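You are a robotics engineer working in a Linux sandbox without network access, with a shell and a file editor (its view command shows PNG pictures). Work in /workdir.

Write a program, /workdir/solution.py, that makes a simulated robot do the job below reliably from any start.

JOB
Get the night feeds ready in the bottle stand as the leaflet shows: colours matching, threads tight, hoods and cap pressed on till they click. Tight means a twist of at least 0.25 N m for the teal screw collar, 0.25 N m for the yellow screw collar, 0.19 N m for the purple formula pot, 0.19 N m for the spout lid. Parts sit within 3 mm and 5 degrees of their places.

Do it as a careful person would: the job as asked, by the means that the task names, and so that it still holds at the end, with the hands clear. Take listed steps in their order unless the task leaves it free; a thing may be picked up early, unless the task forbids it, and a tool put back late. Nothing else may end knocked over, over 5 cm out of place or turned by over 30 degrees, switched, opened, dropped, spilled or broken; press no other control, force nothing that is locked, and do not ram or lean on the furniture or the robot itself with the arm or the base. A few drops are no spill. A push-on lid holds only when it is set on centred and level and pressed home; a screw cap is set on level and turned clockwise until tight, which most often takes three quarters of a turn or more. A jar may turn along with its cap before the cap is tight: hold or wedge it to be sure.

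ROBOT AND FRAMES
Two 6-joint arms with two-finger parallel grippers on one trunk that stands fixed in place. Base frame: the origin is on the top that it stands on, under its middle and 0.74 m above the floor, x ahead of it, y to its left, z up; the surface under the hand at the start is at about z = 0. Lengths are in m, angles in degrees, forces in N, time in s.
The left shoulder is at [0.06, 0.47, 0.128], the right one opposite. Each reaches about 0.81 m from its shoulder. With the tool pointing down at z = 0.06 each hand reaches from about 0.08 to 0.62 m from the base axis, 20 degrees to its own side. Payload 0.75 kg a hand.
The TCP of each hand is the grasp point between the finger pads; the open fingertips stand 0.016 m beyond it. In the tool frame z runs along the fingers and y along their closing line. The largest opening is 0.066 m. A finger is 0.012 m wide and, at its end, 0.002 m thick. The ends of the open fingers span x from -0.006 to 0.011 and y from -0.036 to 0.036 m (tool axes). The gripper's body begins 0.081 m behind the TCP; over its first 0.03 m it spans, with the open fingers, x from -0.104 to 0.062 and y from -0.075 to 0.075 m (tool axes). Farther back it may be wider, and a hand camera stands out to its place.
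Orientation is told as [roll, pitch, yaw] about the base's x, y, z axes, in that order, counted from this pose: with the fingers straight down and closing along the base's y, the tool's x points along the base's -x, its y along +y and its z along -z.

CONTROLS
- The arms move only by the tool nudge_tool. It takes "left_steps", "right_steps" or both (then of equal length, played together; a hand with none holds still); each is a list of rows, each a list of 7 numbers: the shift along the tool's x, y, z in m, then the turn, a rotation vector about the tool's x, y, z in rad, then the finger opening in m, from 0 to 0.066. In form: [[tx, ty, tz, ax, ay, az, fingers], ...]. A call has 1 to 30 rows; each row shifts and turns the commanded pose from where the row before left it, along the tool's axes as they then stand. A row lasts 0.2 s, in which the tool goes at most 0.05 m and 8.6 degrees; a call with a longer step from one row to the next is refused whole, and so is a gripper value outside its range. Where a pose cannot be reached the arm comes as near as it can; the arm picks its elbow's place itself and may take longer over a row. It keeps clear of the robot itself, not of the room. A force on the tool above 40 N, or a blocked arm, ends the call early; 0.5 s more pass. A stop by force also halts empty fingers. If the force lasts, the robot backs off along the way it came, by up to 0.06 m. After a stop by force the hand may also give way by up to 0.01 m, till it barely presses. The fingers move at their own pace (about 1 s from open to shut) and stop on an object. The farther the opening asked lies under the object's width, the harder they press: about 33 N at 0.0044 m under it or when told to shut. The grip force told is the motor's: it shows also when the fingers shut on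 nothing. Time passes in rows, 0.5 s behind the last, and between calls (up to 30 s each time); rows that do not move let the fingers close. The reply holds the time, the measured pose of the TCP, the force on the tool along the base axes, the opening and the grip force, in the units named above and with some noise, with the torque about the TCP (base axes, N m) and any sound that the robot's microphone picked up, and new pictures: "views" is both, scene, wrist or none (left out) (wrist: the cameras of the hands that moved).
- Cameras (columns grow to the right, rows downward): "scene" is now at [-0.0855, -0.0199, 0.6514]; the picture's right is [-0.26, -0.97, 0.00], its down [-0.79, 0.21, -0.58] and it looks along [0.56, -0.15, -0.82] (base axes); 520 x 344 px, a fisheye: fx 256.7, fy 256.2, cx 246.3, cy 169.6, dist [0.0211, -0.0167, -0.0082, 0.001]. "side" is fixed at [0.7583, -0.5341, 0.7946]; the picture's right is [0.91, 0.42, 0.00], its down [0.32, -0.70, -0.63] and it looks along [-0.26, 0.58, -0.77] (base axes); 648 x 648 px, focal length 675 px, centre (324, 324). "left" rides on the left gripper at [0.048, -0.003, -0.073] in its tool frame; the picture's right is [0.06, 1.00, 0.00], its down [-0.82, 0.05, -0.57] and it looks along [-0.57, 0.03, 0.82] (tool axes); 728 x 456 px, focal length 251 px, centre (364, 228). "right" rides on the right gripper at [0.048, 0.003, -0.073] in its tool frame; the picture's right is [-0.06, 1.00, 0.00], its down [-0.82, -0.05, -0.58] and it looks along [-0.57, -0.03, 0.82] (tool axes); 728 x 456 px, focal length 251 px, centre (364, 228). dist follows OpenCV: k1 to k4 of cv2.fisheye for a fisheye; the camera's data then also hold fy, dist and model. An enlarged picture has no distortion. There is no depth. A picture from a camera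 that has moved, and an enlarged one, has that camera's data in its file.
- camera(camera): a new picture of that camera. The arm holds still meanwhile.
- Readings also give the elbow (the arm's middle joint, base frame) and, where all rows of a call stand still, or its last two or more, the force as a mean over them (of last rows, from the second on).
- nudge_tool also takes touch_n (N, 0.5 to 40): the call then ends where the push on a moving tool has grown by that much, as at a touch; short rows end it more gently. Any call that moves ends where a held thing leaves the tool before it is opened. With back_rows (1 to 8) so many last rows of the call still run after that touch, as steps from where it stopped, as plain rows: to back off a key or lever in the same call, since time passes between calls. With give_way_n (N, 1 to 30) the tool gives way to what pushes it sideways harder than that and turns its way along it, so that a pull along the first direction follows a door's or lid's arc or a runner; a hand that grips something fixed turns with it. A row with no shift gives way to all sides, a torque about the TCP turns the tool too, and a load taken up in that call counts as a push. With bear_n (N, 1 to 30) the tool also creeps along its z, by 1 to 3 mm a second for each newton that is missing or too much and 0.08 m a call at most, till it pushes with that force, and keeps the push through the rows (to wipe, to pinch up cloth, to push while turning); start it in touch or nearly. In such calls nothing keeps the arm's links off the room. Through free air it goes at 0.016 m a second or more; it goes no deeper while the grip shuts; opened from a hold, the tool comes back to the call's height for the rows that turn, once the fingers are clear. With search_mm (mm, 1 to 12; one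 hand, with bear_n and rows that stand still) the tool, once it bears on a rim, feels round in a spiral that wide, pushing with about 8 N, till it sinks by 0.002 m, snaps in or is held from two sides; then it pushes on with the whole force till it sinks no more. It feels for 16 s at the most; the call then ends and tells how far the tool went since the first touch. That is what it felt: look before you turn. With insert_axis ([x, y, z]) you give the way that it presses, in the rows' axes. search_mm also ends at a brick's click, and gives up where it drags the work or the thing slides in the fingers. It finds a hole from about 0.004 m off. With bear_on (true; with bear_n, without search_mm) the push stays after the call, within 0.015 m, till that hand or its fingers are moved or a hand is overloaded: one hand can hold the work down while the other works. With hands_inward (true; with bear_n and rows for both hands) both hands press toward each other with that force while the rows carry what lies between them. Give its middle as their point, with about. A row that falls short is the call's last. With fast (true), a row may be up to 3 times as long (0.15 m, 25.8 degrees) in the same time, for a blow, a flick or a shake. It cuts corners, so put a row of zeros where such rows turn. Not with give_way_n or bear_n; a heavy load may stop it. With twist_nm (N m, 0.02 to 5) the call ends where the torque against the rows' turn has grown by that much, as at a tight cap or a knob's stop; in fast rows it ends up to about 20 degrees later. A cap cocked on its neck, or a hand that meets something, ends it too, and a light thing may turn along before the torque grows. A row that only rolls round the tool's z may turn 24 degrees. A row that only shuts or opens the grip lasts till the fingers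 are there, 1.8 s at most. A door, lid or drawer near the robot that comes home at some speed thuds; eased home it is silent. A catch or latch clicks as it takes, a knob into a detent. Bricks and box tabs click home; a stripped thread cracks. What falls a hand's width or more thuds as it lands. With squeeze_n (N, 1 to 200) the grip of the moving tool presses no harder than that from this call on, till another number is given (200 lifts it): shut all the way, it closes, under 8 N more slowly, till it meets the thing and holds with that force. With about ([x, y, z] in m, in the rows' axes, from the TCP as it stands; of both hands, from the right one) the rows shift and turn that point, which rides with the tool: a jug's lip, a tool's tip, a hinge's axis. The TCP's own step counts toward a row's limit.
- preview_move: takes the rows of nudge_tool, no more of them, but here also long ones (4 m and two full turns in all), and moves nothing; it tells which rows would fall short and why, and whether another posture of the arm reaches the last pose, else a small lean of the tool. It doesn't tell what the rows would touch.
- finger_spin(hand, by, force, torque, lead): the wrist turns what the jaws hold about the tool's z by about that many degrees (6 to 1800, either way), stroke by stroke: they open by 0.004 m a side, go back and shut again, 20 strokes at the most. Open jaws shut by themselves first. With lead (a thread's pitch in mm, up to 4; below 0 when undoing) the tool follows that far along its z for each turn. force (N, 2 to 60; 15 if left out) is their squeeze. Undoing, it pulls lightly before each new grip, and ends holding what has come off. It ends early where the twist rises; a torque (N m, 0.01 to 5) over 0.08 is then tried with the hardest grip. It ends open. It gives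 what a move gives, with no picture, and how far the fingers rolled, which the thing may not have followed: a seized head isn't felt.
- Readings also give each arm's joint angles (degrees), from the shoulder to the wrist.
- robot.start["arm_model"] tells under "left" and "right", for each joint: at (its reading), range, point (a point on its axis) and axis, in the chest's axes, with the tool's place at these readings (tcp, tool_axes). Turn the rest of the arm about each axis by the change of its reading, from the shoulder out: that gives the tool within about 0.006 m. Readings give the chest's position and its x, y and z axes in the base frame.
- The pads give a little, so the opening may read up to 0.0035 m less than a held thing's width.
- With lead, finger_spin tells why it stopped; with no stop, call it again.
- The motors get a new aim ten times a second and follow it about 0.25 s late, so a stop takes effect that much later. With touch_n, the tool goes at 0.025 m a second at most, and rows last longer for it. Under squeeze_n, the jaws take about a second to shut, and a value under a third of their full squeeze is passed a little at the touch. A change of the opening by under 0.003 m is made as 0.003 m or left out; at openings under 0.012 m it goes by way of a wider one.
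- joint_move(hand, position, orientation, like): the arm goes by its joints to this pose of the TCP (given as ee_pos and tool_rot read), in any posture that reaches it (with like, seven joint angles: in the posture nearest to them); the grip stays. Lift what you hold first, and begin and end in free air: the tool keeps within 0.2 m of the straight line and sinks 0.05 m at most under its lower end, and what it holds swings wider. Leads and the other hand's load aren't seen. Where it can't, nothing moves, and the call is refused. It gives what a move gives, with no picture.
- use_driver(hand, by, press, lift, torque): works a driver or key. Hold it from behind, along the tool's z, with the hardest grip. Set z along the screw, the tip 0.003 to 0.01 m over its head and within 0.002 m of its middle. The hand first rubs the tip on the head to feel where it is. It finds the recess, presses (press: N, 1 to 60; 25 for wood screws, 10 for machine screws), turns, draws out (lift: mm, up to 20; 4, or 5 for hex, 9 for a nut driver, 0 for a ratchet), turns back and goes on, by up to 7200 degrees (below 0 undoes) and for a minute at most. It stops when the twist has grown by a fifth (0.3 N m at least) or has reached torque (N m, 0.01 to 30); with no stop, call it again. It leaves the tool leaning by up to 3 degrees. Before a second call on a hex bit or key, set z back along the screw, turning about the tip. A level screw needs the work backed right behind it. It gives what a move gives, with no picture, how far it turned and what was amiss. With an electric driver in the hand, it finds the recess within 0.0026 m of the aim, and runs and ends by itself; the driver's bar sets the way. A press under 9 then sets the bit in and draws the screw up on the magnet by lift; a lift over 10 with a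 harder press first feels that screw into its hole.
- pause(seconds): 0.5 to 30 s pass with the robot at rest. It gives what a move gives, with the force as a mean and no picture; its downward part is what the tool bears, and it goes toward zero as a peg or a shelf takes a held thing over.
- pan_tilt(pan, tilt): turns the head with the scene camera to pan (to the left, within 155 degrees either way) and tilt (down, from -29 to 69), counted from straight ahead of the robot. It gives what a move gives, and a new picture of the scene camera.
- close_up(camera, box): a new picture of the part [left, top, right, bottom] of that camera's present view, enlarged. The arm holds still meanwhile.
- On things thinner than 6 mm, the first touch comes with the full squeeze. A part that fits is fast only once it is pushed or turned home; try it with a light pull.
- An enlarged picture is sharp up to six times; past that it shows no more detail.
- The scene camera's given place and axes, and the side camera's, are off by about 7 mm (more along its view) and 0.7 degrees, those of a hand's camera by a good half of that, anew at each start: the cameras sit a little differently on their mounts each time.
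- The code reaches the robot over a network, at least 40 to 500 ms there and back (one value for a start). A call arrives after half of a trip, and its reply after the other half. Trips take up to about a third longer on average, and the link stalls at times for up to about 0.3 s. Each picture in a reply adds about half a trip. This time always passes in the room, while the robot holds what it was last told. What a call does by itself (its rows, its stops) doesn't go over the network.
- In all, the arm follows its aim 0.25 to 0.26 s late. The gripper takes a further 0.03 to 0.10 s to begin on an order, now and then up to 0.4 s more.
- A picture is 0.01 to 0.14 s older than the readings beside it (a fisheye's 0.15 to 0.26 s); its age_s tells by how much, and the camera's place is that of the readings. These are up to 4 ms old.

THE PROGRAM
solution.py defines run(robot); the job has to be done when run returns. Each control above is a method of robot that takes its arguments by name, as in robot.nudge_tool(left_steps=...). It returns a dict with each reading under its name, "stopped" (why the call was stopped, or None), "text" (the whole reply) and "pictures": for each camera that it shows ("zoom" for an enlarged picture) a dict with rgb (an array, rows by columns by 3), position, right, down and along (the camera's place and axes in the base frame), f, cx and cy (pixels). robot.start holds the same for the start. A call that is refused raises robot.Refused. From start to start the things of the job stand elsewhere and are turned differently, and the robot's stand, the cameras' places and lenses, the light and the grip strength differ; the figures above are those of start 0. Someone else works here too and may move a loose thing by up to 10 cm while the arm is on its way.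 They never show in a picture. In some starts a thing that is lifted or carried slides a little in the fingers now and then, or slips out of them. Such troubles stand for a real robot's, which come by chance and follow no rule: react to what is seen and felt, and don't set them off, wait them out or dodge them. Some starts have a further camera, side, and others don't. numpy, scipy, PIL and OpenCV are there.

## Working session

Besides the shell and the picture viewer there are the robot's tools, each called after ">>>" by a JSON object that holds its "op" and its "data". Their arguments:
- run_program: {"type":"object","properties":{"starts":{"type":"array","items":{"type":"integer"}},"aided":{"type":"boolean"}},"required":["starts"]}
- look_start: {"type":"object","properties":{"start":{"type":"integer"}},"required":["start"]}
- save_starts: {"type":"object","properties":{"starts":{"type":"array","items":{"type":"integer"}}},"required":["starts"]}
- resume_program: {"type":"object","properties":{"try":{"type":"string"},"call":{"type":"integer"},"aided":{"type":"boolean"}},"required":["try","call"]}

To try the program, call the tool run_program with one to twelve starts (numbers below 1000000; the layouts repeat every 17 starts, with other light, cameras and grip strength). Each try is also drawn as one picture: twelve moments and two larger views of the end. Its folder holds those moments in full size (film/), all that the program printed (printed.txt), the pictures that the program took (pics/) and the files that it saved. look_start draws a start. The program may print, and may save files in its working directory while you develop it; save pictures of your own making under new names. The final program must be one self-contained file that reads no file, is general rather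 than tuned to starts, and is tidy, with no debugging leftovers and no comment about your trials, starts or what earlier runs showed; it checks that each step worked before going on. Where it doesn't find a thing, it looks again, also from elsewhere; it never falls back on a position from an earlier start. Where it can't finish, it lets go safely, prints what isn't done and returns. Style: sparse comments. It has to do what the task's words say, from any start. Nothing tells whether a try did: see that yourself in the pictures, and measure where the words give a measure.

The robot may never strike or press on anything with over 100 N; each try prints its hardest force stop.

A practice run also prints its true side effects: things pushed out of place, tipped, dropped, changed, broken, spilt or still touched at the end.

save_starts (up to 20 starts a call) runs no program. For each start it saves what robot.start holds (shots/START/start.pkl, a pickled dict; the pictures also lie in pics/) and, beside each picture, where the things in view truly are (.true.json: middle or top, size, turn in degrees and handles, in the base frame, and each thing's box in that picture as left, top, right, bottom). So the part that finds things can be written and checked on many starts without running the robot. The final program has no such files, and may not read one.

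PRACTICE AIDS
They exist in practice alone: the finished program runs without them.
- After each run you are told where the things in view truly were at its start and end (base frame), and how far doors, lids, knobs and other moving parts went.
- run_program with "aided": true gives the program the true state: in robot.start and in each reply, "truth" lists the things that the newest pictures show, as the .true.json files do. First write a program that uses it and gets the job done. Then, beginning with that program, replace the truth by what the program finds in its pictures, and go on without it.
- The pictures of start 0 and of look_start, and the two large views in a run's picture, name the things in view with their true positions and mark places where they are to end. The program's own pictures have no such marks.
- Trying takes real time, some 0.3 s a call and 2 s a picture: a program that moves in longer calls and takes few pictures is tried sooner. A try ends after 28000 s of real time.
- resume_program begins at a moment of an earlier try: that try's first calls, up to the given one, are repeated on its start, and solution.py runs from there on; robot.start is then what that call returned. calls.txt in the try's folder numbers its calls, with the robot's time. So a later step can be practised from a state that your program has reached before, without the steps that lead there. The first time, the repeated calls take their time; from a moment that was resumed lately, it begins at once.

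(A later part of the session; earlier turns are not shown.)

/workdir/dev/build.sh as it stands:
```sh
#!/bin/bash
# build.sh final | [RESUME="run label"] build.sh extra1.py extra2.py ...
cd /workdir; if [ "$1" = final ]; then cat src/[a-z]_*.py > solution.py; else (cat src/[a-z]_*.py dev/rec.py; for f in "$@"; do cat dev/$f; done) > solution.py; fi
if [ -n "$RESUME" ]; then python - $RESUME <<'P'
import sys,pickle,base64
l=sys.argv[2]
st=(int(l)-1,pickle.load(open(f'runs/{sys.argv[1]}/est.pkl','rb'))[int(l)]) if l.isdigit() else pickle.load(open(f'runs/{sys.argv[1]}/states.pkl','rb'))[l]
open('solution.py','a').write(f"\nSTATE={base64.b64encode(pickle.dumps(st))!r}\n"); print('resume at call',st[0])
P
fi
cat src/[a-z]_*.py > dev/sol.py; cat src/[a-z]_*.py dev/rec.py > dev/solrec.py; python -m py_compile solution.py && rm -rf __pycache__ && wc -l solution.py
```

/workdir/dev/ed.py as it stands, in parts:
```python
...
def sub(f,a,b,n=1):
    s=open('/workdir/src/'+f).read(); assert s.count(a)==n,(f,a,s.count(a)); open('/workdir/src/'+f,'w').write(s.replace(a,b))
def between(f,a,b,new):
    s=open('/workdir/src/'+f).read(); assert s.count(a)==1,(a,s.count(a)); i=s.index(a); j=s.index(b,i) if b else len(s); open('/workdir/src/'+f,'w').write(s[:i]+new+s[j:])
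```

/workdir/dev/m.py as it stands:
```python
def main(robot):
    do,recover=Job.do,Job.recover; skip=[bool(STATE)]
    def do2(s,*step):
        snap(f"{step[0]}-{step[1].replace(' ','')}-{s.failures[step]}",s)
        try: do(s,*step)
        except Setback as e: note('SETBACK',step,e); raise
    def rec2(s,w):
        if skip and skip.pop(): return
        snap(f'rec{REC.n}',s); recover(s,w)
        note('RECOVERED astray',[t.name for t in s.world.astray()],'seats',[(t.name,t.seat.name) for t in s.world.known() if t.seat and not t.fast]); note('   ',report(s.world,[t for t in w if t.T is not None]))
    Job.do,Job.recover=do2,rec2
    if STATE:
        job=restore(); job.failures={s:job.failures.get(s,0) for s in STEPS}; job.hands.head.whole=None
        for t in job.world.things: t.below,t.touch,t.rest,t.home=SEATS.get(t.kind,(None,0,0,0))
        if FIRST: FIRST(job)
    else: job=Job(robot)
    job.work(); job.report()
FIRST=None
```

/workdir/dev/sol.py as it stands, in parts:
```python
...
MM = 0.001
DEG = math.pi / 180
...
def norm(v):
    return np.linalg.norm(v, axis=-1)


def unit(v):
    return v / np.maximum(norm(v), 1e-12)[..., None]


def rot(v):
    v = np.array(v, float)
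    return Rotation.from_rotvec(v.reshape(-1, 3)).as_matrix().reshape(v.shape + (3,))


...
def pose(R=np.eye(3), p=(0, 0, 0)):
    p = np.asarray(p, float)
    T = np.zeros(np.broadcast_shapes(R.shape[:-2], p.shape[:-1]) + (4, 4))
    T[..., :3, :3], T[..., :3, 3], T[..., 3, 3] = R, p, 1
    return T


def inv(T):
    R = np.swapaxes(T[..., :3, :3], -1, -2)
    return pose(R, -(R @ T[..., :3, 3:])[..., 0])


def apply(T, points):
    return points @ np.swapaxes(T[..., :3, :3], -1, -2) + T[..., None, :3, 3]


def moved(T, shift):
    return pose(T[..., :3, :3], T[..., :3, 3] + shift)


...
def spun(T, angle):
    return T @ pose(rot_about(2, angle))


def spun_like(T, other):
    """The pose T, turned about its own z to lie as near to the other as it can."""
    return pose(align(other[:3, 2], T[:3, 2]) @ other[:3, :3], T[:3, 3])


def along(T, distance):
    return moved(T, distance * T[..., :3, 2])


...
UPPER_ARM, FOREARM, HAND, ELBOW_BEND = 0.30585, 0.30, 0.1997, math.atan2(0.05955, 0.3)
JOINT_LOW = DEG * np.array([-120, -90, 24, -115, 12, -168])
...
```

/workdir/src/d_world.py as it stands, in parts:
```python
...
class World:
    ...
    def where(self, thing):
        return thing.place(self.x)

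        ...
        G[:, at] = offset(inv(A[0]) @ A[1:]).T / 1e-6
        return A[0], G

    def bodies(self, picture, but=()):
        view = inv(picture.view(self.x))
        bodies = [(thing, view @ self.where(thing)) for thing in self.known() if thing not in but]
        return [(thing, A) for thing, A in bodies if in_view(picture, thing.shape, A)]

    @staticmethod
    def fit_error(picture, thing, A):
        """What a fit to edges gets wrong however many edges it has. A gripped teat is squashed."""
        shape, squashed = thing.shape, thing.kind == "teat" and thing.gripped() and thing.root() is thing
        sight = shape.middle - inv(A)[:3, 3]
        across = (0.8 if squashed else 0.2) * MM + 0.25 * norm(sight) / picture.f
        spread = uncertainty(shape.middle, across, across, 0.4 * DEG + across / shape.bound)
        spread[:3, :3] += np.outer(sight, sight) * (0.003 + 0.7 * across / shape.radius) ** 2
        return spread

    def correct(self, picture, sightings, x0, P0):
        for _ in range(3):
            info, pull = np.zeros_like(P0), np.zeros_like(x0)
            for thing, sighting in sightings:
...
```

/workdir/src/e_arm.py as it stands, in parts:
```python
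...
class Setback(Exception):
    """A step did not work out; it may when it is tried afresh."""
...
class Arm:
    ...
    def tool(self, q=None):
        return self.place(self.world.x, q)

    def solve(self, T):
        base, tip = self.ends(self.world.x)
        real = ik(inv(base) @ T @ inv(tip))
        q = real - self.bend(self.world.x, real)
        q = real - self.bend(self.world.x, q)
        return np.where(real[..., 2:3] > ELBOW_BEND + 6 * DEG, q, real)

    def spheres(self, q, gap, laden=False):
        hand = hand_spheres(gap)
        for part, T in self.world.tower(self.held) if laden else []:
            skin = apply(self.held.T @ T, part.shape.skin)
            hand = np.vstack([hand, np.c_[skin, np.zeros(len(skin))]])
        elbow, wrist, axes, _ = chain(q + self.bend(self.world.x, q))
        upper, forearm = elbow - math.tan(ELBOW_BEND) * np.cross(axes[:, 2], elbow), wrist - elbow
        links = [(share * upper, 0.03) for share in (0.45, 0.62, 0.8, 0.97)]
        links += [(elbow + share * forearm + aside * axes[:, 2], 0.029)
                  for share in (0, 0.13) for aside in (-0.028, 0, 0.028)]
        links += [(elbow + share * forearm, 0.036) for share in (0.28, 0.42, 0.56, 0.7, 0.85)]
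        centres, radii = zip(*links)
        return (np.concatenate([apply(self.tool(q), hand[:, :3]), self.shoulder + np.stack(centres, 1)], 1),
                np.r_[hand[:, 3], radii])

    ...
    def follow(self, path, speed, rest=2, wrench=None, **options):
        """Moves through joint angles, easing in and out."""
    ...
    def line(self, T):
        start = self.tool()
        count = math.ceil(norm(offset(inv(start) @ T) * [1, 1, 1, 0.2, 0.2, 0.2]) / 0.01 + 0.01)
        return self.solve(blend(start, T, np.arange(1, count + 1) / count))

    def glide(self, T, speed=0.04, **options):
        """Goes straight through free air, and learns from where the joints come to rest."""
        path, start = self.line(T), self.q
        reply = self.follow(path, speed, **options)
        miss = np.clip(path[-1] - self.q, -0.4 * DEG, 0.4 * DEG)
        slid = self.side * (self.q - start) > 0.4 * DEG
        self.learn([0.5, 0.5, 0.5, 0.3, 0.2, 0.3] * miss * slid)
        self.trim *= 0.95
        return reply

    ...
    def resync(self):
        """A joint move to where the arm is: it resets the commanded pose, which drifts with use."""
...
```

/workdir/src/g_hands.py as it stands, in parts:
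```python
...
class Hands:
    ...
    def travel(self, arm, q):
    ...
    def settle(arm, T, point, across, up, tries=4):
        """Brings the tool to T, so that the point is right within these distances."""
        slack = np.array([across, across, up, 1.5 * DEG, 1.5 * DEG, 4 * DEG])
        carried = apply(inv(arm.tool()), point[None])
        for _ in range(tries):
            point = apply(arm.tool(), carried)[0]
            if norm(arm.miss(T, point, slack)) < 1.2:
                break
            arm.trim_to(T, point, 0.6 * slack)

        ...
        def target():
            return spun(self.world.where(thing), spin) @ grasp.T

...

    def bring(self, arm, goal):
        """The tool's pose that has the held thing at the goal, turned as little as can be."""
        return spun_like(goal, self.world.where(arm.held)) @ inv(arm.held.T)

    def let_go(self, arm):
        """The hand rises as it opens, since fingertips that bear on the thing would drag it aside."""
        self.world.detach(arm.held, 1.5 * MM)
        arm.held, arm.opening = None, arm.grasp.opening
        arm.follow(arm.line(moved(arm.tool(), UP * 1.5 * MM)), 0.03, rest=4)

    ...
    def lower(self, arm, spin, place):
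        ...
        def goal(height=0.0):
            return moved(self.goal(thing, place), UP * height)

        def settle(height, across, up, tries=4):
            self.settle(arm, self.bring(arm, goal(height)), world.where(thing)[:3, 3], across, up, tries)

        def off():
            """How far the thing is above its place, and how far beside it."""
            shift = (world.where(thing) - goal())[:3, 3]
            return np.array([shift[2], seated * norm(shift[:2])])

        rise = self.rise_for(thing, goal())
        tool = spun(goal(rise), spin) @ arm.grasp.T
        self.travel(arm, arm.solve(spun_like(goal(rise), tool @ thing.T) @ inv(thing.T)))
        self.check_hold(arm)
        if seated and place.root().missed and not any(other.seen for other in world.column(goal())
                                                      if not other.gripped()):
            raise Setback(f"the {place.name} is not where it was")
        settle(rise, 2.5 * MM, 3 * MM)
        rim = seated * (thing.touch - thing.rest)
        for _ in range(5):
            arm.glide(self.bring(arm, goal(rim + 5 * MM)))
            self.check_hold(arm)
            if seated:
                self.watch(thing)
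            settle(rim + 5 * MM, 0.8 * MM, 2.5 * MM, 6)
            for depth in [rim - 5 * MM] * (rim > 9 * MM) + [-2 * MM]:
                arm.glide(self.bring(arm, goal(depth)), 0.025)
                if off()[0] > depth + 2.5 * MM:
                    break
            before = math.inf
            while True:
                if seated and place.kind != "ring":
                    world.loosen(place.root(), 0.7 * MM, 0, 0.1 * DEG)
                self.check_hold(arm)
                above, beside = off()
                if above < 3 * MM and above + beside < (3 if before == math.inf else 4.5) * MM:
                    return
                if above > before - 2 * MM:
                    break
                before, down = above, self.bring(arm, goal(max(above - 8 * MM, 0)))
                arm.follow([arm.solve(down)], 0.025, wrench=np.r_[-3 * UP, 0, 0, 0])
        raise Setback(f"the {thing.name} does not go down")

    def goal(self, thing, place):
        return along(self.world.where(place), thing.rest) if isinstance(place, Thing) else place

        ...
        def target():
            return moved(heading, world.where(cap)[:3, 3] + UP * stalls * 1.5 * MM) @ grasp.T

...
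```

```bash
cd /workdir/dev; cat ed.py | head -20; python - <<'E'
from ed import *
sub('e_arm.py','''    def spheres(self, q, gap, laden=False):''','''    def within_reach(self, T, point):
        """The pose T, leant about the point if that is needed to keep the elbow bent."""
        axis = unit(np.cross(along(T, -HAND)[:3, 3] - point, self.shoulder - point))
        leant = pose(rot(np.arange(9)[:, None] * DEG * axis), point) @ moved(T, -point)
        bent = self.solve(leant)[:, 2] > JOINT_LOW[2] - 2 * DEG
        if not bent.any():
            raise Setback(f"the {self.hand} arm does not reach")
        return leant[bent.argmax()]

    def spheres(self, q, gap, laden=False):''')
sub('e_arm.py','''        path, start = self.line(T), self.q
        reply = self.follow(path, speed, **options)
''','''        T = self.within_reach(T, T[:3, 3])
        path, start = self.line(T), self.q
        reply = self.follow(path, speed, **options)
        if norm((self.tool() - T)[:2, 3]) > 12 * MM:
            self.resync()
            raise Setback(f"the {self.hand} arm is off its way")
''')
sub('g_hands.py','''        carried = apply(inv(arm.tool()), point[None])
''','''        T, carried = arm.within_reach(T, T[:3, 3]), apply(inv(arm.tool()), point[None])
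''')
between('g_hands.py','''    def bring(self, arm, goal):''','''    def let_go(self, arm):''','''    @staticmethod
    def bring(arm, goal, tool):
        """The pose that has the held thing at the goal, turned as little as can be from that of the tool."""
        return arm.within_reach(spun_like(goal, tool @ arm.held.T) @ inv(arm.held.T), goal[:3, 3])

''')
sub('g_hands.py','''        def settle(height, across, up, tries=4):
            self.settle(arm, self.bring(arm, goal(height)), world.where(thing)[:3, 3], across, up, tries)
''','''        def target(height):
            return self.bring(arm, goal(height), arm.tool())

        def settle(height, across, up, tries=4):
            self.settle(arm, target(height), world.where(thing)[:3, 3], across, up, tries)
''')
sub('g_hands.py','''        tool = spun(goal(rise), spin) @ arm.grasp.T
        self.travel(arm, arm.solve(spun_like(goal(rise), tool @ thing.T) @ inv(thing.T)))
''','''        self.travel(arm, arm.solve(self.bring(arm, goal(rise), spun(goal(rise), spin) @ arm.grasp.T)))
''')
sub('g_hands.py','arm.glide(self.bring(arm, goal(rim + 5 * MM)))','arm.glide(target(rim + 5 * MM))')
sub('g_hands.py','arm.glide(self.bring(arm, goal(depth)), 0.025)','arm.glide(target(depth), 0.025)')
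sub('g_hands.py','before, down = above, self.bring(arm, goal(max(above - 8 * MM, 0)))','before, down = above, target(max(above - 8 * MM, 0))')
E
grep -n "def bring" -A6 ../src/g_hands.py; grep -n "bring" ../src/*.py; cat ../src/d_world.py
```

```text
import re
def sub(f,a,b,n=1):
    s=open('/workdir/src/'+f).read(); assert s.count(a)==n,(f,a,s.count(a)); open('/workdir/src/'+f,'w').write(s.replace(a,b))
def between(f,a,b,new):
    s=open('/workdir/src/'+f).read(); assert s.count(a)==1,(a,s.count(a)); i=s.index(a); j=s.index(b,i) if b else len(s); open('/workdir/src/'+f,'w').write(s[:i]+new+s[j:])
149:    def bring(arm, goal, tool):
150-        """The pose that has the held thing at the goal, turned as little as can be from that of the tool."""
151-        return arm.within_reach(spun_like(goal, tool @ arm.held.T) @ inv(arm.held.T), goal[:3, 3])
152-
153-    def let_go(self, arm):
154-        """The hand rises as it opens, since fingertips that bear on the thing would drag it aside."""
155-        self.world.detach(arm.held, 1.5 * MM)
../src/g_hands.py:149:    def bring(arm, goal, tool):
../src/g_hands.py:177:            return self.bring(arm, goal(height), arm.tool())
../src/g_hands.py:188:        self.travel(arm, arm.solve(self.bring(arm, goal(rise), spun(goal(rise), spin) @ arm.grasp.T)))
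# ---------------------------------------------------------------- where things are

TRAY_FLOOR, STAND_FLOOR = 0.004, 0.0124
UNMATCHED = ("vent", "teat", "top pot", "lid", "cap")
WORK_AREA = np.array([[0.27, -0.56], [0.72, 0.60]])
TABLE_GRID = np.mgrid[0.3:0.5:0.005, -0.36:0.36:0.005, 0:1][..., 0].transpose(1, 2, 0)


def uncertainty(pivot, across, along, tilt):
    """Covariance of a pose in its own frame, tilting about the pivot."""
    lever = np.eye(6)
    lever[:3, 3:] = np.cross(np.eye(3), pivot)
    return lever @ np.diag(np.array([across, across, along, tilt, tilt, 0.0]) ** 2) @ lever.T


def lying_tilt(shape):
    """The tilt at which a shape lies on its side, and how high its origin then is."""
    tilts = DEG * np.arange(60, 136)[:, None]
    r, z = shape.points.T
    sink = (r * np.sin(tilts) - z * np.cos(tilts)).max(1)
    low = np.argmin(sink + 0.5 * shape.height * np.cos(tilts[:, 0]))
    return tilts[low, 0], sink[low]


class Thing:
    """T is the pose of its foot in the frame of its holder: an arm, a thing below it, or the base.
    seen is the share of its edges that the last picture showed, or zero."""

    def __init__(self, world, kind, colour):
        self.kind, self.colour, self.shape = kind, colour, SHAPES[kind]
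        self.name = f"{colour} {kind}"
        self.below, self.touch, self.rest, self.home = SEATS.get(kind, (None, 0, 0, 0))
        self.at = world.allot(np.zeros(6))
        self.T = self.holder = self.seat = None
        self.seen, self.turned, self.missed, self.fast = 0.0, 0.0, False, False
        world.things.append(self)

    def place(self, x):
        T = self.T @ motion(x[..., self.at])
        return self.holder.place(x) @ T if self.holder else T

    def states(self):
        return np.r_[self.at, self.holder.states()] if self.holder else self.at

    def root(self):
        return self.holder.root() if isinstance(self.holder, Thing) else self

    def gripped(self):
        return self.root().holder is not None

    def fits(self, seat):
        return seat.kind == self.below and (seat.colour == self.colour or self.kind in UNMATCHED)

    def pivot(self):
        """Where it tilts: between the fingers, or else about its middle."""
        in_hand = self.holder and self.root() is self
        return UP * apply(inv(self.T), FINGER_OUTLINE[1:2])[0] if in_hand else self.shape.middle

    def rests(self, fallen):
        """Poses that the thing may have on the table, at x = y = 0."""
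        if self.kind == "ring":
            return [pose(p=UP * STAND_FLOOR)]
        poses = [pose(p=UP * TRAY_FLOOR)]
        if fallen or self.kind == "vent":
            tilt, height = lying_tilt(self.shape)
            poses += [pose(rot_about(2, a) @ rot_about(1, tilt), UP * (height + TRAY_FLOOR))
                      for a in np.arange(24) * math.pi / 12]
        if fallen and self.kind != "bottle":
            poses.append(pose(rot_about(1, math.pi), UP * (self.shape.height + TRAY_FLOOR)))
        return poses


class World:
    """A Kalman filter over the poses of the things and the errors of the arms and cameras."""

    def __init__(self):
        self.x, self.P, self.things = np.zeros(0), np.zeros((0, 0)), []
        self.wood = np.full(TABLE_GRID.shape[:2], 0.8)

    def allot(self, sigmas, mean=0.0):
        at = len(self.x) + np.arange(len(sigmas))
        self.x, self.P = np.pad(self.x, (0, len(at))), np.pad(self.P, (0, len(at)))
        self.x[at], self.P[at, at] = mean, np.square(sigmas)
        return at

    def put(self, thing, T, spread, holder=None):
        thing.T, thing.holder, thing.missed = T, holder, False
        self.P[thing.at], self.P[:, thing.at] = 0, 0
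        self.P[np.ix_(thing.at, thing.at)] = spread

    def loosen(self, thing, across, along, tilt):
        self.P[np.ix_(thing.at, thing.at)] += uncertainty(thing.pivot(), across, along, tilt)

    def fade(self, at, sigmas, kept):
        self.x[at] *= kept
        self.P[at] *= kept
        self.P[:, at] *= kept
        self.P[at, at] += (1 - kept ** 2) * np.square(sigmas)

    def where(self, thing):
        return thing.place(self.x)

    def known(self):
        return [thing for thing in self.things if thing.T is not None]

    def tower(self, thing):
        """The thing and all that sits on it, with their poses in its frame."""
        return [(thing, np.eye(4))] + [(top, part.T @ T) for part in self.known() if part.holder is thing
                                       for top, T in self.tower(part)]

    def column(self, T):
        return [thing for thing in self.known() if norm((self.where(thing) - T)[:2, 3]) < 0.02]

    def sits(self, thing, seat):
        T = inv(self.where(seat)) @ self.where(thing)
        return (norm(T[:2, 3]) < 4 * MM and tilt_of(T) < 6 * DEG
                and thing.home - 3.5 * MM < T[2, 3] < thing.rest + 3.5 * MM)

    def attach(self, thing, seat):
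        """From now on the thing goes where its seat goes; a jar in its ring stays free."""
        thing.seat = seat
        if seat.kind != "ring":
            x, y, z = (inv(self.where(seat)) @ self.where(thing))[:3, 3]
            T = pose(p=(x / 3, y / 3, np.clip(z, thing.home - MM, thing.rest + MM)))
            self.put(thing, T, uncertainty(np.zeros(3), 0.5 * MM, 0.5 * MM, 0.3 * DEG), seat)

    def levelled(self, T):
        """Where a thing stands once it is left alone just over the table or a ring's floor; else None."""
        floor = STAND_FLOOR * any(other.kind == "ring" for other in self.column(T))
        if abs(T[2, 3] - floor) < 5 * MM and tilt_of(T) < 6 * DEG:
            return spun_like(pose(p=np.r_[T[:2, 3], floor]), T)
        return None

    def detach(self, thing, doubt):
        T = self.where(thing)
        if thing.kind != "vent" and (level := self.levelled(T)) is not None:
            self.put(thing, level, uncertainty(np.zeros(3), doubt, 0.4 * MM, 0.1 * DEG))
        else:
            self.put(thing, T, uncertainty(thing.shape.middle, doubt, doubt, 1.3 * DEG * doubt / MM))
        thing.seat = None

    def rock_back(self, T):
        """Jars at this place that a finger has tilted come upright again."""
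        for jar in self.column(T):
            if jar.below == "ring" and not jar.holder and tilt_of(jar.T) > 1.3 * DEG:
                if (level := self.levelled(jar.T)) is not None:
                    jar.T = level
                    self.loosen(jar, MM, 0.3 * MM, 0.3 * DEG)

    def relative(self, picture, thing):
        """The thing's pose in the camera frame and its derivative by the state."""
        at = np.union1d(np.r_[picture.camera.at, picture.camera.swell], thing.states())
        x = np.tile(self.x, (len(at) + 1, 1))
        x[1 + np.arange(len(at)), at] += 1e-6
        A = inv(picture.view(x)) @ thing.place(x)
        middle = A[:, :3, :3] @ thing.shape.middle + A[:, :3, 3]
        pixels = picture.f * thing.shape.radius / norm(middle[0])
        A = moved(A, -middle * x[:, picture.camera.swell] / pixels)
        G = np.zeros((6, len(self.x)))
        G[:, at] = offset(inv(A[0]) @ A[1:]).T / 1e-6
        return A[0], G

    def bodies(self, picture, but=()):
        view = inv(picture.view(self.x))
        bodies = [(thing, view @ self.where(thing)) for thing in self.known() if thing not in but]
        return [(thing, A) for thing, A in bodies if in_view(picture, thing.shape, A)]

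    @staticmethod
    def fit_error(picture, thing, A):
        """What a fit to edges gets wrong however many edges it has. A gripped teat is squashed."""
        shape, squashed = thing.shape, thing.kind == "teat" and thing.gripped() and thing.root() is thing
        sight = shape.middle - inv(A)[:3, 3]
        across = (0.8 if squashed else 0.2) * MM + 0.25 * norm(sight) / picture.f
        spread = uncertainty(shape.middle, across, across, 0.4 * DEG + across / shape.bound)
        spread[:3, :3] += np.outer(sight, sight) * (0.003 + 0.7 * across / shape.radius) ** 2
        return spread

    def correct(self, picture, sightings, x0, P0):
        for _ in range(3):
            info, pull = np.zeros_like(P0), np.zeros_like(x0)
            for thing, sighting in sightings:
                A, G = self.relative(picture, thing)
                soften = np.linalg.inv(np.eye(6) + sighting.H @ self.fit_error(picture, thing, A))
                error = G @ (self.x - x0) - offset(inv(sighting.A) @ A)
                info += G.T @ soften @ sighting.H @ G
                pull += G.T @ soften @ (sighting.g + sighting.H @ error)
            P = np.linalg.solve(np.eye(len(x0)) + P0 @ info, P0)
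            self.x, self.P = x0 + P @ pull, (P + P.T) / 2

    def observe(self, picture, but=()):
        """Fits the things in view, the plainest first, and corrects the state by them."""
        def plainness(body):
            thing, A = body
            faint = thing.colour in ("grey", "cream", "white") or thing.gripped()
            return faint, norm(A[:3, 3]) / thing.shape.radius / picture.inside(picture.project(A[:3, 3])).clip(0.3)

        for thing in self.things:
            thing.seen = 0.0
        x0, P0, sightings = self.x.copy(), self.P.copy(), []
        for thing, A in sorted(self.bodies(picture, but), key=plainness):
            if thing.shape.radius * picture.f / norm(A[:3, 3]) < 9:
                continue
            A, G = self.relative(picture, thing)
            spread = G @ self.P @ G.T + self.fit_error(picture, thing, A)
            others = self.bodies(picture, but=[thing])
            for slack, needed in ((0.7, 0.45), (4.0, 0.58)):
                rocks = thing.kind not in ("ring", "peg")
                loose = uncertainty(thing.pivot(), slack * MM, rocks * slack * MM / 2, rocks * 1.5 * slack * DEG)
                sighting = Sighting(picture, thing, A, spread + loose, others)
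                if slack > 1 and not thing.gripped():
                    needed += max(tilt_of(picture.view(self.x) @ sighting.A) - tilt_of(self.where(thing)), 0)
                if sighting.edges < 15 or sighting.support > needed:
                    break
            thing.sighting = sighting
            if sighting.edges < 15 or sighting.support <= needed:
                glare = thing.kind == "bottle" and abs(unit(inv(A)[:3, 3] - thing.shape.middle)[2]) > 0.8
                thing.missed |= sighting.edges > 40 and sighting.support < 0.3 and not glare
                continue
            shift = offset(inv(A) @ sighting.A)
            if shift @ np.linalg.solve(np.eye(6) + sighting.H @ spread, sighting.H @ shift) > 25:
                root = thing.root()
                if any(other.root() is root for other, _ in sightings):
                    continue
                P0[np.ix_(root.at, root.at)] += 2 * loose
            thing.seen, thing.missed = sighting.support, thing.missed and sighting.support < 0.6
            thing.root().missed &= sighting.support < 0.72
            sightings.append((thing, sighting))
            self.correct(picture, sightings, x0, P0)
        for thing in self.known():
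            thing.T = thing.T @ motion(self.x[thing.at])
            self.x[thing.at] = 0

    def on_table(self, picture, thing, rest, pixel, level=0.5):
        """The resting pose, slid so that the axis at this share of the height shows at the pixel."""
        C = picture.view(self.x)
        ray = C[:3, :3] @ picture.rays(pixel)
        point = rest[:3, 2] * level * thing.shape.height + rest[:3, 3]
        return moved(rest, C[:3, 3] + ray * (point[2] - C[2, 3]) / min(ray[2], -1e-3) - point)

    def blobs(self, picture, thing, like, least, most):
        """Pixels of the patches of a mask that lie in the work area, off the stand, and have a fitting area."""
        _, _, sizes, centres = cv2.connectedComponentsWithStats((like > 0.5).astype(np.uint8))
        eye = picture.view(self.x)[:3, 3]
        stand = [self.where(ring)[:3, 3] for ring in self.known() if ring.kind == "ring" != thing.kind]
        for size, centre in zip(sizes[1:, cv2.CC_STAT_AREA], centres[1:]):
            spot = self.on_table(picture, thing, pose(), centre)[:3, 3]
            area = size * (norm(spot - eye) / picture.f / MM) ** 2
            if (least < area < most and np.all((spot[:2] > WORK_AREA[0]) & (spot[:2] < WORK_AREA[1]))
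                    and all(norm(spot - ring) > 0.065 for ring in stand)):
                yield centre

    def floor_under(self, picture, T, radius):
        """The height of the top around a thing, or None where tray and table both show."""
        a = np.arange(32) * math.pi / 16
        around = np.c_[T[:2, 3] + (radius + 8 * MM) * np.c_[np.cos(a), np.sin(a)], 0 * a]
        uv = picture.project(apply(inv(picture.view(self.x)), around))
        grey, wood = [picture.sample(picture.likeness(c), uv).sum() for c in ("grey", "wood")]
        return TRAY_FLOOR if grey > 2.5 * wood + 4 else 0.0 if wood > 4 * grey + 4 else None

    def map_table(self, picture):
        """Notes where a picture shows the bare wooden table, and where it does not."""
        points = apply(inv(picture.view(self.x)), TABLE_GRID.reshape(-1, 3))
        uv = picture.project(points)
        shown = picture.inside(uv) & (nearest_hits(picture.rays(uv), self.bodies(picture))[1] < 0)
        self.wood.flat[shown] = picture.sample(picture.likeness("wood"), uv[shown, None])[:, 0]

    def bare(self, points):
        cells = np.rint((points - TABLE_GRID[0, 0])[..., :2] / 0.005).astype(int)
        return self.wood[cells[..., 0], cells[..., 1]]

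    def unexplained(self, picture, like, others):
        uv = np.argwhere(like > 0.1)[:, ::-1]
        _, who, _ = nearest_hits(picture.rays(uv.astype(float)), others)
        taken = picture.covered.copy()
        taken[uv[who >= 0, 1], uv[who >= 0, 0]] = 1
        return like * (1 - cv2.dilate(taken, np.ones((3, 3))))

    def on_top(self, picture, thing, others, fallen):
        """Poses on the table or a tray that fit the picture's patches of the thing's colour."""
        view, shape = inv(picture.view(self.x)), thing.shape
        like = self.unexplained(picture, picture.likeness(thing.colour), others)
        for centre in self.blobs(picture, thing, like, 80, 12000):
            tried = []
            for rest in thing.rests(fallen):
                A = view @ self.on_table(picture, thing, rest, centre)
                if in_view(picture, shape, A):
                    score, shift = match_colour(picture, thing, A, others, 0.7 * shape.bound)
                    tried.append((score, rest, centre + shift))
            for score, rest, pixel in sorted(tried, key=lambda t: -t[0])[:3]:
                T = self.on_table(picture, thing, rest, pixel)
                if tilt_of(T) > 20 * DEG:
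                    likely = 1.0 if thing.kind == "vent" else 0.9
                    yield likely * score, T, uncertainty(shape.middle, 3 * MM, 3 * MM, 7 * DEG)
                    continue
                floor = STAND_FLOOR if thing.kind == "ring" else self.floor_under(picture, T, shape.radius)
                T = self.on_table(picture, thing, pose(p=UP * (2 * MM if floor is None else floor)), pixel)
                up, tilt = (2, 2) if floor is None or thing.kind == "vent" else (0.3, 0.1)
                yield score, T, uncertainty(shape.middle, 5 * MM, up * MM, tilt * DEG)

    def near_seats(self, picture, thing, others, fallen):
        """Poses of a thing that has gone astray: as before, or level or askew on a seat."""
        view, shape, poses = inv(picture.view(self.x)), thing.shape, [self.where(thing)]
        for seat in filter(thing.fits, self.known()):
            T = along(self.where(seat), thing.rest)
            poses += [T] + [along(T, 0.15 * shape.radius + shape.height / 2)
                            @ along(pose(rot(tilt * DEG * rot_about(2, a)[0])), -shape.height / 2)
                            for tilt, count in ((15, 6), (38, 10), (62, 14)) if fallen
                            for a in np.arange(count) * math.tau / count]
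        spread = uncertainty(shape.middle, 3 * MM, 2 * MM, (7 if fallen else 2) * DEG)
        tried = [(1.1 * match_colour(picture, thing, view @ T, others, 5 * MM)[0], T, spread)
                 for T in poses if in_view(picture, shape, view @ T)]
        return sorted(tried, key=lambda t: -t[0])[:10]

    def candidates(self, picture, thing, fallen):
        """Score, pose and covariance for each place where a picture may show the thing."""
        C, others = picture.view(self.x), self.bodies(picture, but=[part for part, _ in self.tower(thing)])
        for source in (self.on_top,) if thing.T is None else (self.on_top, self.near_seats):
            for score, T, spread in source(picture, thing, others, fallen):
                if score > 0.3:
                    sighting = Sighting(picture, thing, inv(C) @ T, spread, others)
                    whole = picture.inside(picture.project(apply(sighting.A, thing.shape.skin))).mean()
                    yield math.sqrt(score * sighting.support) * whole, C @ sighting.A, spread

    def astray(self):
        return [thing for thing in self.things if thing.kind != "peg" and not thing.fast
                and (thing.T is None or thing.missed)]

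    def search(self, pictures, fallen, needed):
        """Places the things gone astray that the pictures show, the surest first."""
        wanted, found = self.astray(), {}
        while wanted:
            for thing in wanted:
                if thing not in found:
                    found[thing] = max([c for p in pictures for c in self.candidates(p, thing, fallen)],
                                       key=lambda c: c[0], default=(0, pose(), None))
            thing = max(wanted, key=lambda t: found[t][0])
            score, T, spread = found[thing]
            if score < needed:
                break
            thing.score = score
            change = inv(T) @ self.where(thing) if thing.T is not None else None
            if change is not None and norm(change[:3, 3]) < 4 * MM and tilt_of(change) < 5 * DEG:
                self.loosen(thing, MM, MM, DEG)
                thing.missed = False
            else:
                self.put(thing, T, spread + uncertainty(thing.shape.middle, 0.01, 0, 0))
                thing.seat = None
            wanted.remove(thing)
            found = {other: best for other, best in found.items() if other.colour != thing.colour
                     and other.T is None and norm(best[1][:3, 3] - T[:3, 3]) > 0.12}

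    def find(self, pictures):
        """Brings the whole state up to date with the pictures, and notes what sits on what."""
        for picture in pictures:
            self.observe(picture, but=self.astray())
        for fallen, needed in ((False, 0.72), (True, 0.5)):
            before = self.astray()
            self.search(pictures, fallen, needed)
            for picture in pictures if self.astray() != before else []:
                self.observe(picture, but=self.astray())
        self.search_pegs(pictures)
        for picture in pictures:
            self.observe(picture)
        for thing in self.known():
            if thing.holder is None and not thing.missed:
                thing.seat = None
                for seat in filter(thing.fits, self.known()):
                    if self.sits(thing, seat):
                        self.attach(thing, seat)

    def search_pegs(self, pictures):
        """Pegs show by their dark bores, or by a vent that stands in them."""
        for peg in [thing for thing in self.things if thing.kind == "peg" and (thing.T is None or thing.missed)]:
            spread, rest = uncertainty(peg.shape.middle, 2 * MM, 0.3 * MM, 0.3 * DEG), pose(p=UP * TRAY_FLOOR)
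            found = [(1.0, moved(rest, self.where(vent)[:3, 3] * [1, 1, 0])) for vent in self.known()
                     if vent.kind == "vent" and vent.seat is None and tilt_of(self.where(vent)) < 15 * DEG]
            for picture in pictures:
                C, others, value = picture.view(self.x), self.bodies(picture), picture.hsv[..., 2]
                size = int(13 * MM * picture.f / norm(C[:3, 3] - [0.58, -0.2, 0.04])) | 1
                dip = cv2.morphologyEx(value, cv2.MORPH_BLACKHAT, np.ones((size, size)))
                bores = self.unexplained(picture, 1.0 * (dip > 40) * (value < 55), others)
                for centre in self.blobs(picture, peg, bores, 12, 110):
                    A = inv(C) @ self.on_table(picture, peg, rest, centre, 1.0)
                    sighting = Sighting(picture, peg, A, spread, others)
                    found.append((sighting.support, C @ sighting.A))
            taken = [self.where(other)[:3, 3] for other in self.known() if other.kind == "peg" and not other.missed]
            found = [(s, T) for s, T in found if s > 0.55 and all(0.06 < norm(T[:3, 3] - p) < 0.1 for p in taken)]
            if found:
                peg.score, T = max(found, key=lambda c: c[0])
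                self.put(peg, T, spread + uncertainty(peg.shape.middle, 0.01, 0, 0))
```

```bash
cd /workdir/dev; ./build.sh m.py; time timeout 550 python dry.py 5 2>&1 | tail -8 | cut -c1-250
```

```text
2153 solution.py

== 5
bottle:r30w40(24) bottle:r60w40(19) vent:r35w23(25) vent:r75w23(18) teat:r30w31(21) teat:r30w31(14) teat:l30w31(19) bottle:l30w54(23) collar:l30w55(20) [ r60 l35 88 (36)] bottle:l35w55(24) bottle:r35w54(24) collar:l30w55(20) [ r60 l35 88 (36)] bottle
time 938 125
real	2m6.253s
user	2m1.378s
sys	0m0.301s
```

>>> {"op": "run_program", "data": {"starts": [53,54,55,57]}}

```text
start 53: the program ran to its end; ended at 2252 s after 1241 calls; force stops 0; side effects: none; picture: runs/031_start53/film.png
truly, at the start (base frame, m): bottle stand middle [0.508, 0.05, 0.018], turned 90.0 degrees; teal feeding bottle middle [0.45, -0.31, 0.054], turned 90.0 degrees; vent tube middle [0.631, -0.182, 0.015], turned 79.0 degrees; silicone teat middle [0.528, -0.23, 0.024], turned 0.0 degrees; yellow feeding bottle middle [0.437, -0.204, 0.054], turned -104.0 degrees; vent tube middle [0.435, -0.122, 0.02], turned 72.0 degrees; silicone teat middle [0.528, -0.15, 0.024], turned 0.0 degrees; pink formula pot middle [0.567, -0.31, 0.025], turned 90.0 degrees; teal screw collar middle [0.606, 0.255, 0.014], turned 1.0 degrees; teal bottle hood middle [0.45, 0.251, 0.031], turned 1.0 degrees; yellow screw collar middle [0.604, 0.335, 0.014], turned 1.0 degrees; yellow bottle hood middle [0.448, 0.331, 0.031], turned 1.0 degrees; purple formula pot middle [0.454, 0.411, 0.029], turned 91.0 degrees; spout lid middle [0.563, 0.414, 0.023], turned 91.0 degrees; spout cap middle [0.527, 0.293, 0.012], turned 1.0 degrees; night feed leaflet middle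 [0.173, -0.006, 0.133], turned 91.0 degrees
truly, at the end (base frame, m): bottle stand middle [0.508, 0.05, 0.018], turned 90.0 degrees; teal feeding bottle middle [0.509, -0.034, 0.062], turned 115.0 degrees; vent tube middle [0.508, 0.136, 0.084], turned 26.0 degrees; silicone teat middle [0.508, 0.135, 0.134], turned 75.0 degrees; yellow feeding bottle middle [0.508, 0.136, 0.062], turned -111.0 degrees; vent tube middle [0.509, -0.034, 0.084], turned 155.0 degrees; silicone teat middle [0.508, -0.035, 0.134], turned 8.0 degrees; pink formula pot middle [0.507, 0.05, 0.033], turned -174.0 degrees; teal screw collar middle [0.509, -0.034, 0.109], turned -102.0 degrees; teal bottle hood middle [0.509, -0.034, 0.138], turned -70.0 degrees; yellow screw collar middle [0.508, 0.136, 0.109], turned -23.0 degrees; yellow bottle hood middle [0.508, 0.136, 0.138], turned -56.0 degrees; purple formula pot middle [0.507, 0.05, 0.071], turned 116.0 degrees; spout lid middle [0.507, 0.05, 0.107], turned 144.0 degrees; spout cap middle [0.507, 0.05, 0.124], turned -52.0 degrees; green toddler t-shirt middle [0.501, -0.52, 0.022], its own corners (two of the hem, then the upper outer ends) [[0.455, -0.464, 0.016], [0.487, -0.467, 0.001], [0.472, -0.523, 0.001], [0.604, -0.466, 0.001]], the middle of its top edge [0.516, -0.554, 0.004], 23% lying open
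The teal collar is not where it was; looking again.
The left arm stopped in row 22 (left hand): the held thing left the tool; looking again.
The night feeds are ready.

start 54: the program ran to its end; ended at 2364 s after 1187 calls; force stops 0; side effects: none; picture: runs/031_start54/film.png
truly, at the start (base frame, m): bottle stand middle [0.509, 0.051, 0.018], turned 92.0 degrees; teal feeding bottle middle [0.45, -0.31, 0.054], turned 90.0 degrees; vent tube middle [0.606, -0.23, 0.045], turned 0.0 degrees; silicone teat middle [0.528, -0.23, 0.024], turned 0.0 degrees; yellow feeding bottle middle [0.45, -0.23, 0.054], turned 130.0 degrees; vent tube middle [0.568, -0.164, 0.017], turned -169.0 degrees; silicone teat middle [0.435, -0.139, 0.024], turned 5.0 degrees; pink formula pot middle [0.567, -0.31, 0.025], turned 90.0 degrees; teal screw collar middle [0.606, 0.25, 0.014], turned 0.0 degrees; teal bottle hood middle [0.45, 0.25, 0.031], turned 0.0 degrees; yellow screw collar middle [0.606, 0.33, 0.014], turned 0.0 degrees; yellow bottle hood middle [0.45, 0.33, 0.031], turned 0.0 degrees; purple formula pot middle [0.458, 0.41, 0.029], turned 90.0 degrees; spout lid middle [0.567, 0.41, 0.023], turned 90.0 degrees; spout cap middle [0.528, 0.29, 0.012], turned 0.0 degrees; night feed leaflet middle [0.18, 0.047, 0.133], turned 84.0 degrees
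truly, at the end (base frame, m): bottle stand middle [0.508, 0.051, 0.018], turned 92.0 degrees; teal feeding bottle middle [0.511, -0.034, 0.062], turned 109.0 degrees; vent tube middle [0.511, -0.035, 0.084], turned 22.0 degrees; silicone teat middle [0.506, 0.136, 0.134], turned 57.0 degrees; yellow feeding bottle middle [0.506, 0.136, 0.062], turned -128.0 degrees; vent tube middle [0.506, 0.136, 0.084], turned -151.0 degrees; silicone teat middle [0.511, -0.034, 0.134], turned 7.0 degrees; pink formula pot middle [0.508, 0.051, 0.033], turned 173.0 degrees; teal screw collar middle [0.511, -0.034, 0.109], turned -58.0 degrees; teal bottle hood middle [0.511, -0.034, 0.138], turned -72.0 degrees; yellow screw collar middle [0.506, 0.136, 0.109], turned -29.0 degrees; yellow bottle hood middle [0.506, 0.136, 0.138], turned -53.0 degrees; purple formula pot middle [0.508, 0.051, 0.071], turned 93.0 degrees; spout lid middle [0.508, 0.051, 0.107], turned 91.0 degrees; spout cap middle [0.508, 0.051, 0.124], turned -49.0 degrees; green toddler t-shirt middle [0.501, -0.52, 0.022], its own corners (two of the hem, then the upper outer ends) [[0.455, -0.464, 0.016], [0.487, -0.467, 0.001], [0.472, -0.523, 0.001], [0.604, -0.466, 0.001]], the middle of its top edge [0.516, -0.554, 0.004], 23% lying open
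The night feeds are ready.

start 55: the program ran to its end; ended at 1928 s after 1208 calls; force stops 0; side effects: none; picture: runs/031_start55/film.png
truly, at the start (base frame, m): bottle stand middle [0.533, 0.042, 0.018], turned 87.0 degrees; teal feeding bottle middle [0.448, -0.352, 0.054], turned 102.0 degrees; vent tube middle [0.606, -0.237, 0.017], turned -6.0 degrees; silicone teat middle [0.508, -0.258, 0.024], turned 12.0 degrees; yellow feeding bottle middle [0.413, -0.203, 0.054], turned 170.0 degrees; vent tube middle [0.569, -0.164, 0.045], turned 12.0 degrees; silicone teat middle [0.508, -0.19, 0.024], turned 2.0 degrees; pink formula pot middle [0.562, -0.329, 0.025], turned 102.0 degrees; teal screw collar middle [0.606, 0.25, 0.014], turned 0.0 degrees; teal bottle hood middle [0.45, 0.25, 0.031], turned 0.0 degrees; yellow screw collar middle [0.606, 0.33, 0.014], turned 0.0 degrees; yellow bottle hood middle [0.45, 0.33, 0.031], turned 0.0 degrees; purple formula pot middle [0.458, 0.41, 0.029], turned 90.0 degrees; spout lid middle [0.567, 0.41, 0.023], turned 90.0 degrees; spout cap middle [0.528, 0.29, 0.012], turned 0.0 degrees; night feed leaflet middle [0.188, 0.053, 0.133], turned 87.0 degrees
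truly, at the end (base frame, m): bottle stand middle [0.533, 0.042, 0.018], turned 87.0 degrees; teal feeding bottle middle [0.529, -0.043, 0.062], turned 107.0 degrees; vent tube middle [0.538, 0.126, 0.084], turned 128.0 degrees; silicone teat middle [0.538, 0.126, 0.134], turned 87.0 degrees; yellow feeding bottle middle [0.538, 0.127, 0.062], turned 150.0 degrees; vent tube middle [0.53, -0.042, 0.084], turned 12.0 degrees; silicone teat middle [0.53, -0.042, 0.134], turned 17.0 degrees; pink formula pot middle [0.534, 0.042, 0.033], turned -179.0 degrees; teal screw collar middle [0.529, -0.043, 0.109], turned -56.0 degrees; teal bottle hood middle [0.529, -0.043, 0.138], turned -67.0 degrees; yellow screw collar middle [0.538, 0.127, 0.109], turned -27.0 degrees; yellow bottle hood middle [0.538, 0.127, 0.138], turned -51.0 degrees; purple formula pot middle [0.534, 0.042, 0.071], turned 82.0 degrees; spout lid middle [0.534, 0.042, 0.107], turned 82.0 degrees; spout cap middle [0.534, 0.042, 0.124], turned -13.0 degrees; green toddler t-shirt middle [0.501, -0.52, 0.022], its own corners (two of the hem, then the upper outer ends) [[0.455, -0.464, 0.016], [0.487, -0.467, 0.001], [0.472, -0.523, 0.001], [0.604, -0.466, 0.001]], the middle of its top edge [0.516, -0.554, 0.004], 23% lying open
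The night feeds are ready.

start 57: the program ran to its end; ended at 2489 s after 1195 calls; force stops 0; side effects: none; picture: runs/031_start57/film.png
truly, at the start (base frame, m): bottle stand middle [0.515, 0.041, 0.018], turned 96.0 degrees; teal feeding bottle middle [0.442, -0.34, 0.054], turned 90.0 degrees; vent tube middle [0.598, -0.261, 0.045], turned 0.0 degrees; silicone teat middle [0.52, -0.261, 0.024], turned 0.0 degrees; yellow feeding bottle middle [0.43, -0.171, 0.054], turned -17.0 degrees; vent tube middle [0.374, -0.298, 0.018], turned -119.0 degrees; silicone teat middle [0.548, -0.174, 0.024], turned -73.0 degrees; pink formula pot middle [0.559, -0.341, 0.025], turned 90.0 degrees; teal screw collar middle [0.606, 0.25, 0.014], turned 0.0 degrees; teal bottle hood middle [0.45, 0.25, 0.031], turned 0.0 degrees; yellow screw collar middle [0.606, 0.33, 0.014], turned 0.0 degrees; yellow bottle hood middle [0.45, 0.33, 0.031], turned 0.0 degrees; purple formula pot middle [0.458, 0.41, 0.029], turned 90.0 degrees; spout lid middle [0.567, 0.41, 0.023], turned 90.0 degrees; spout cap middle [0.528, 0.29, 0.012], turned 0.0 degrees; night feed leaflet middle [0.171, -0.027, 0.133], turned 91.0 degrees
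truly, at the end (base frame, m): bottle stand middle [0.511, 0.044, 0.018], turned 97.0 degrees; teal feeding bottle middle [0.52, -0.041, 0.062], turned 113.0 degrees; vent tube middle [0.52, -0.042, 0.084], turned 26.0 degrees; silicone teat middle [0.501, 0.129, 0.134], turned 101.0 degrees; yellow feeding bottle middle [0.501, 0.129, 0.062], turned -16.0 degrees; vent tube middle [0.501, 0.129, 0.084], turned 47.0 degrees; silicone teat middle [0.521, -0.042, 0.134], turned -64.0 degrees; pink formula pot middle [0.511, 0.043, 0.033], turned -159.0 degrees; teal screw collar middle [0.52, -0.041, 0.109], turned -42.0 degrees; teal bottle hood middle [0.52, -0.041, 0.138], turned -71.0 degrees; yellow screw collar middle [0.501, 0.129, 0.109], turned -27.0 degrees; yellow bottle hood middle [0.501, 0.129, 0.138], turned -55.0 degrees; purple formula pot middle [0.511, 0.043, 0.071], turned 117.0 degrees; spout lid middle [0.511, 0.043, 0.107], turned 110.0 degrees; spout cap middle [0.511, 0.043, 0.124], turned -33.0 degrees; green toddler t-shirt middle [0.501, -0.52, 0.022], its own corners (two of the hem, then the upper outer ends) [[0.455, -0.464, 0.016], [0.487, -0.467, 0.001], [0.472, -0.523, 0.001], [0.604, -0.466, 0.001]], the middle of its top edge [0.516, -0.554, 0.004], 23% lying open
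The night feeds are ready.
```

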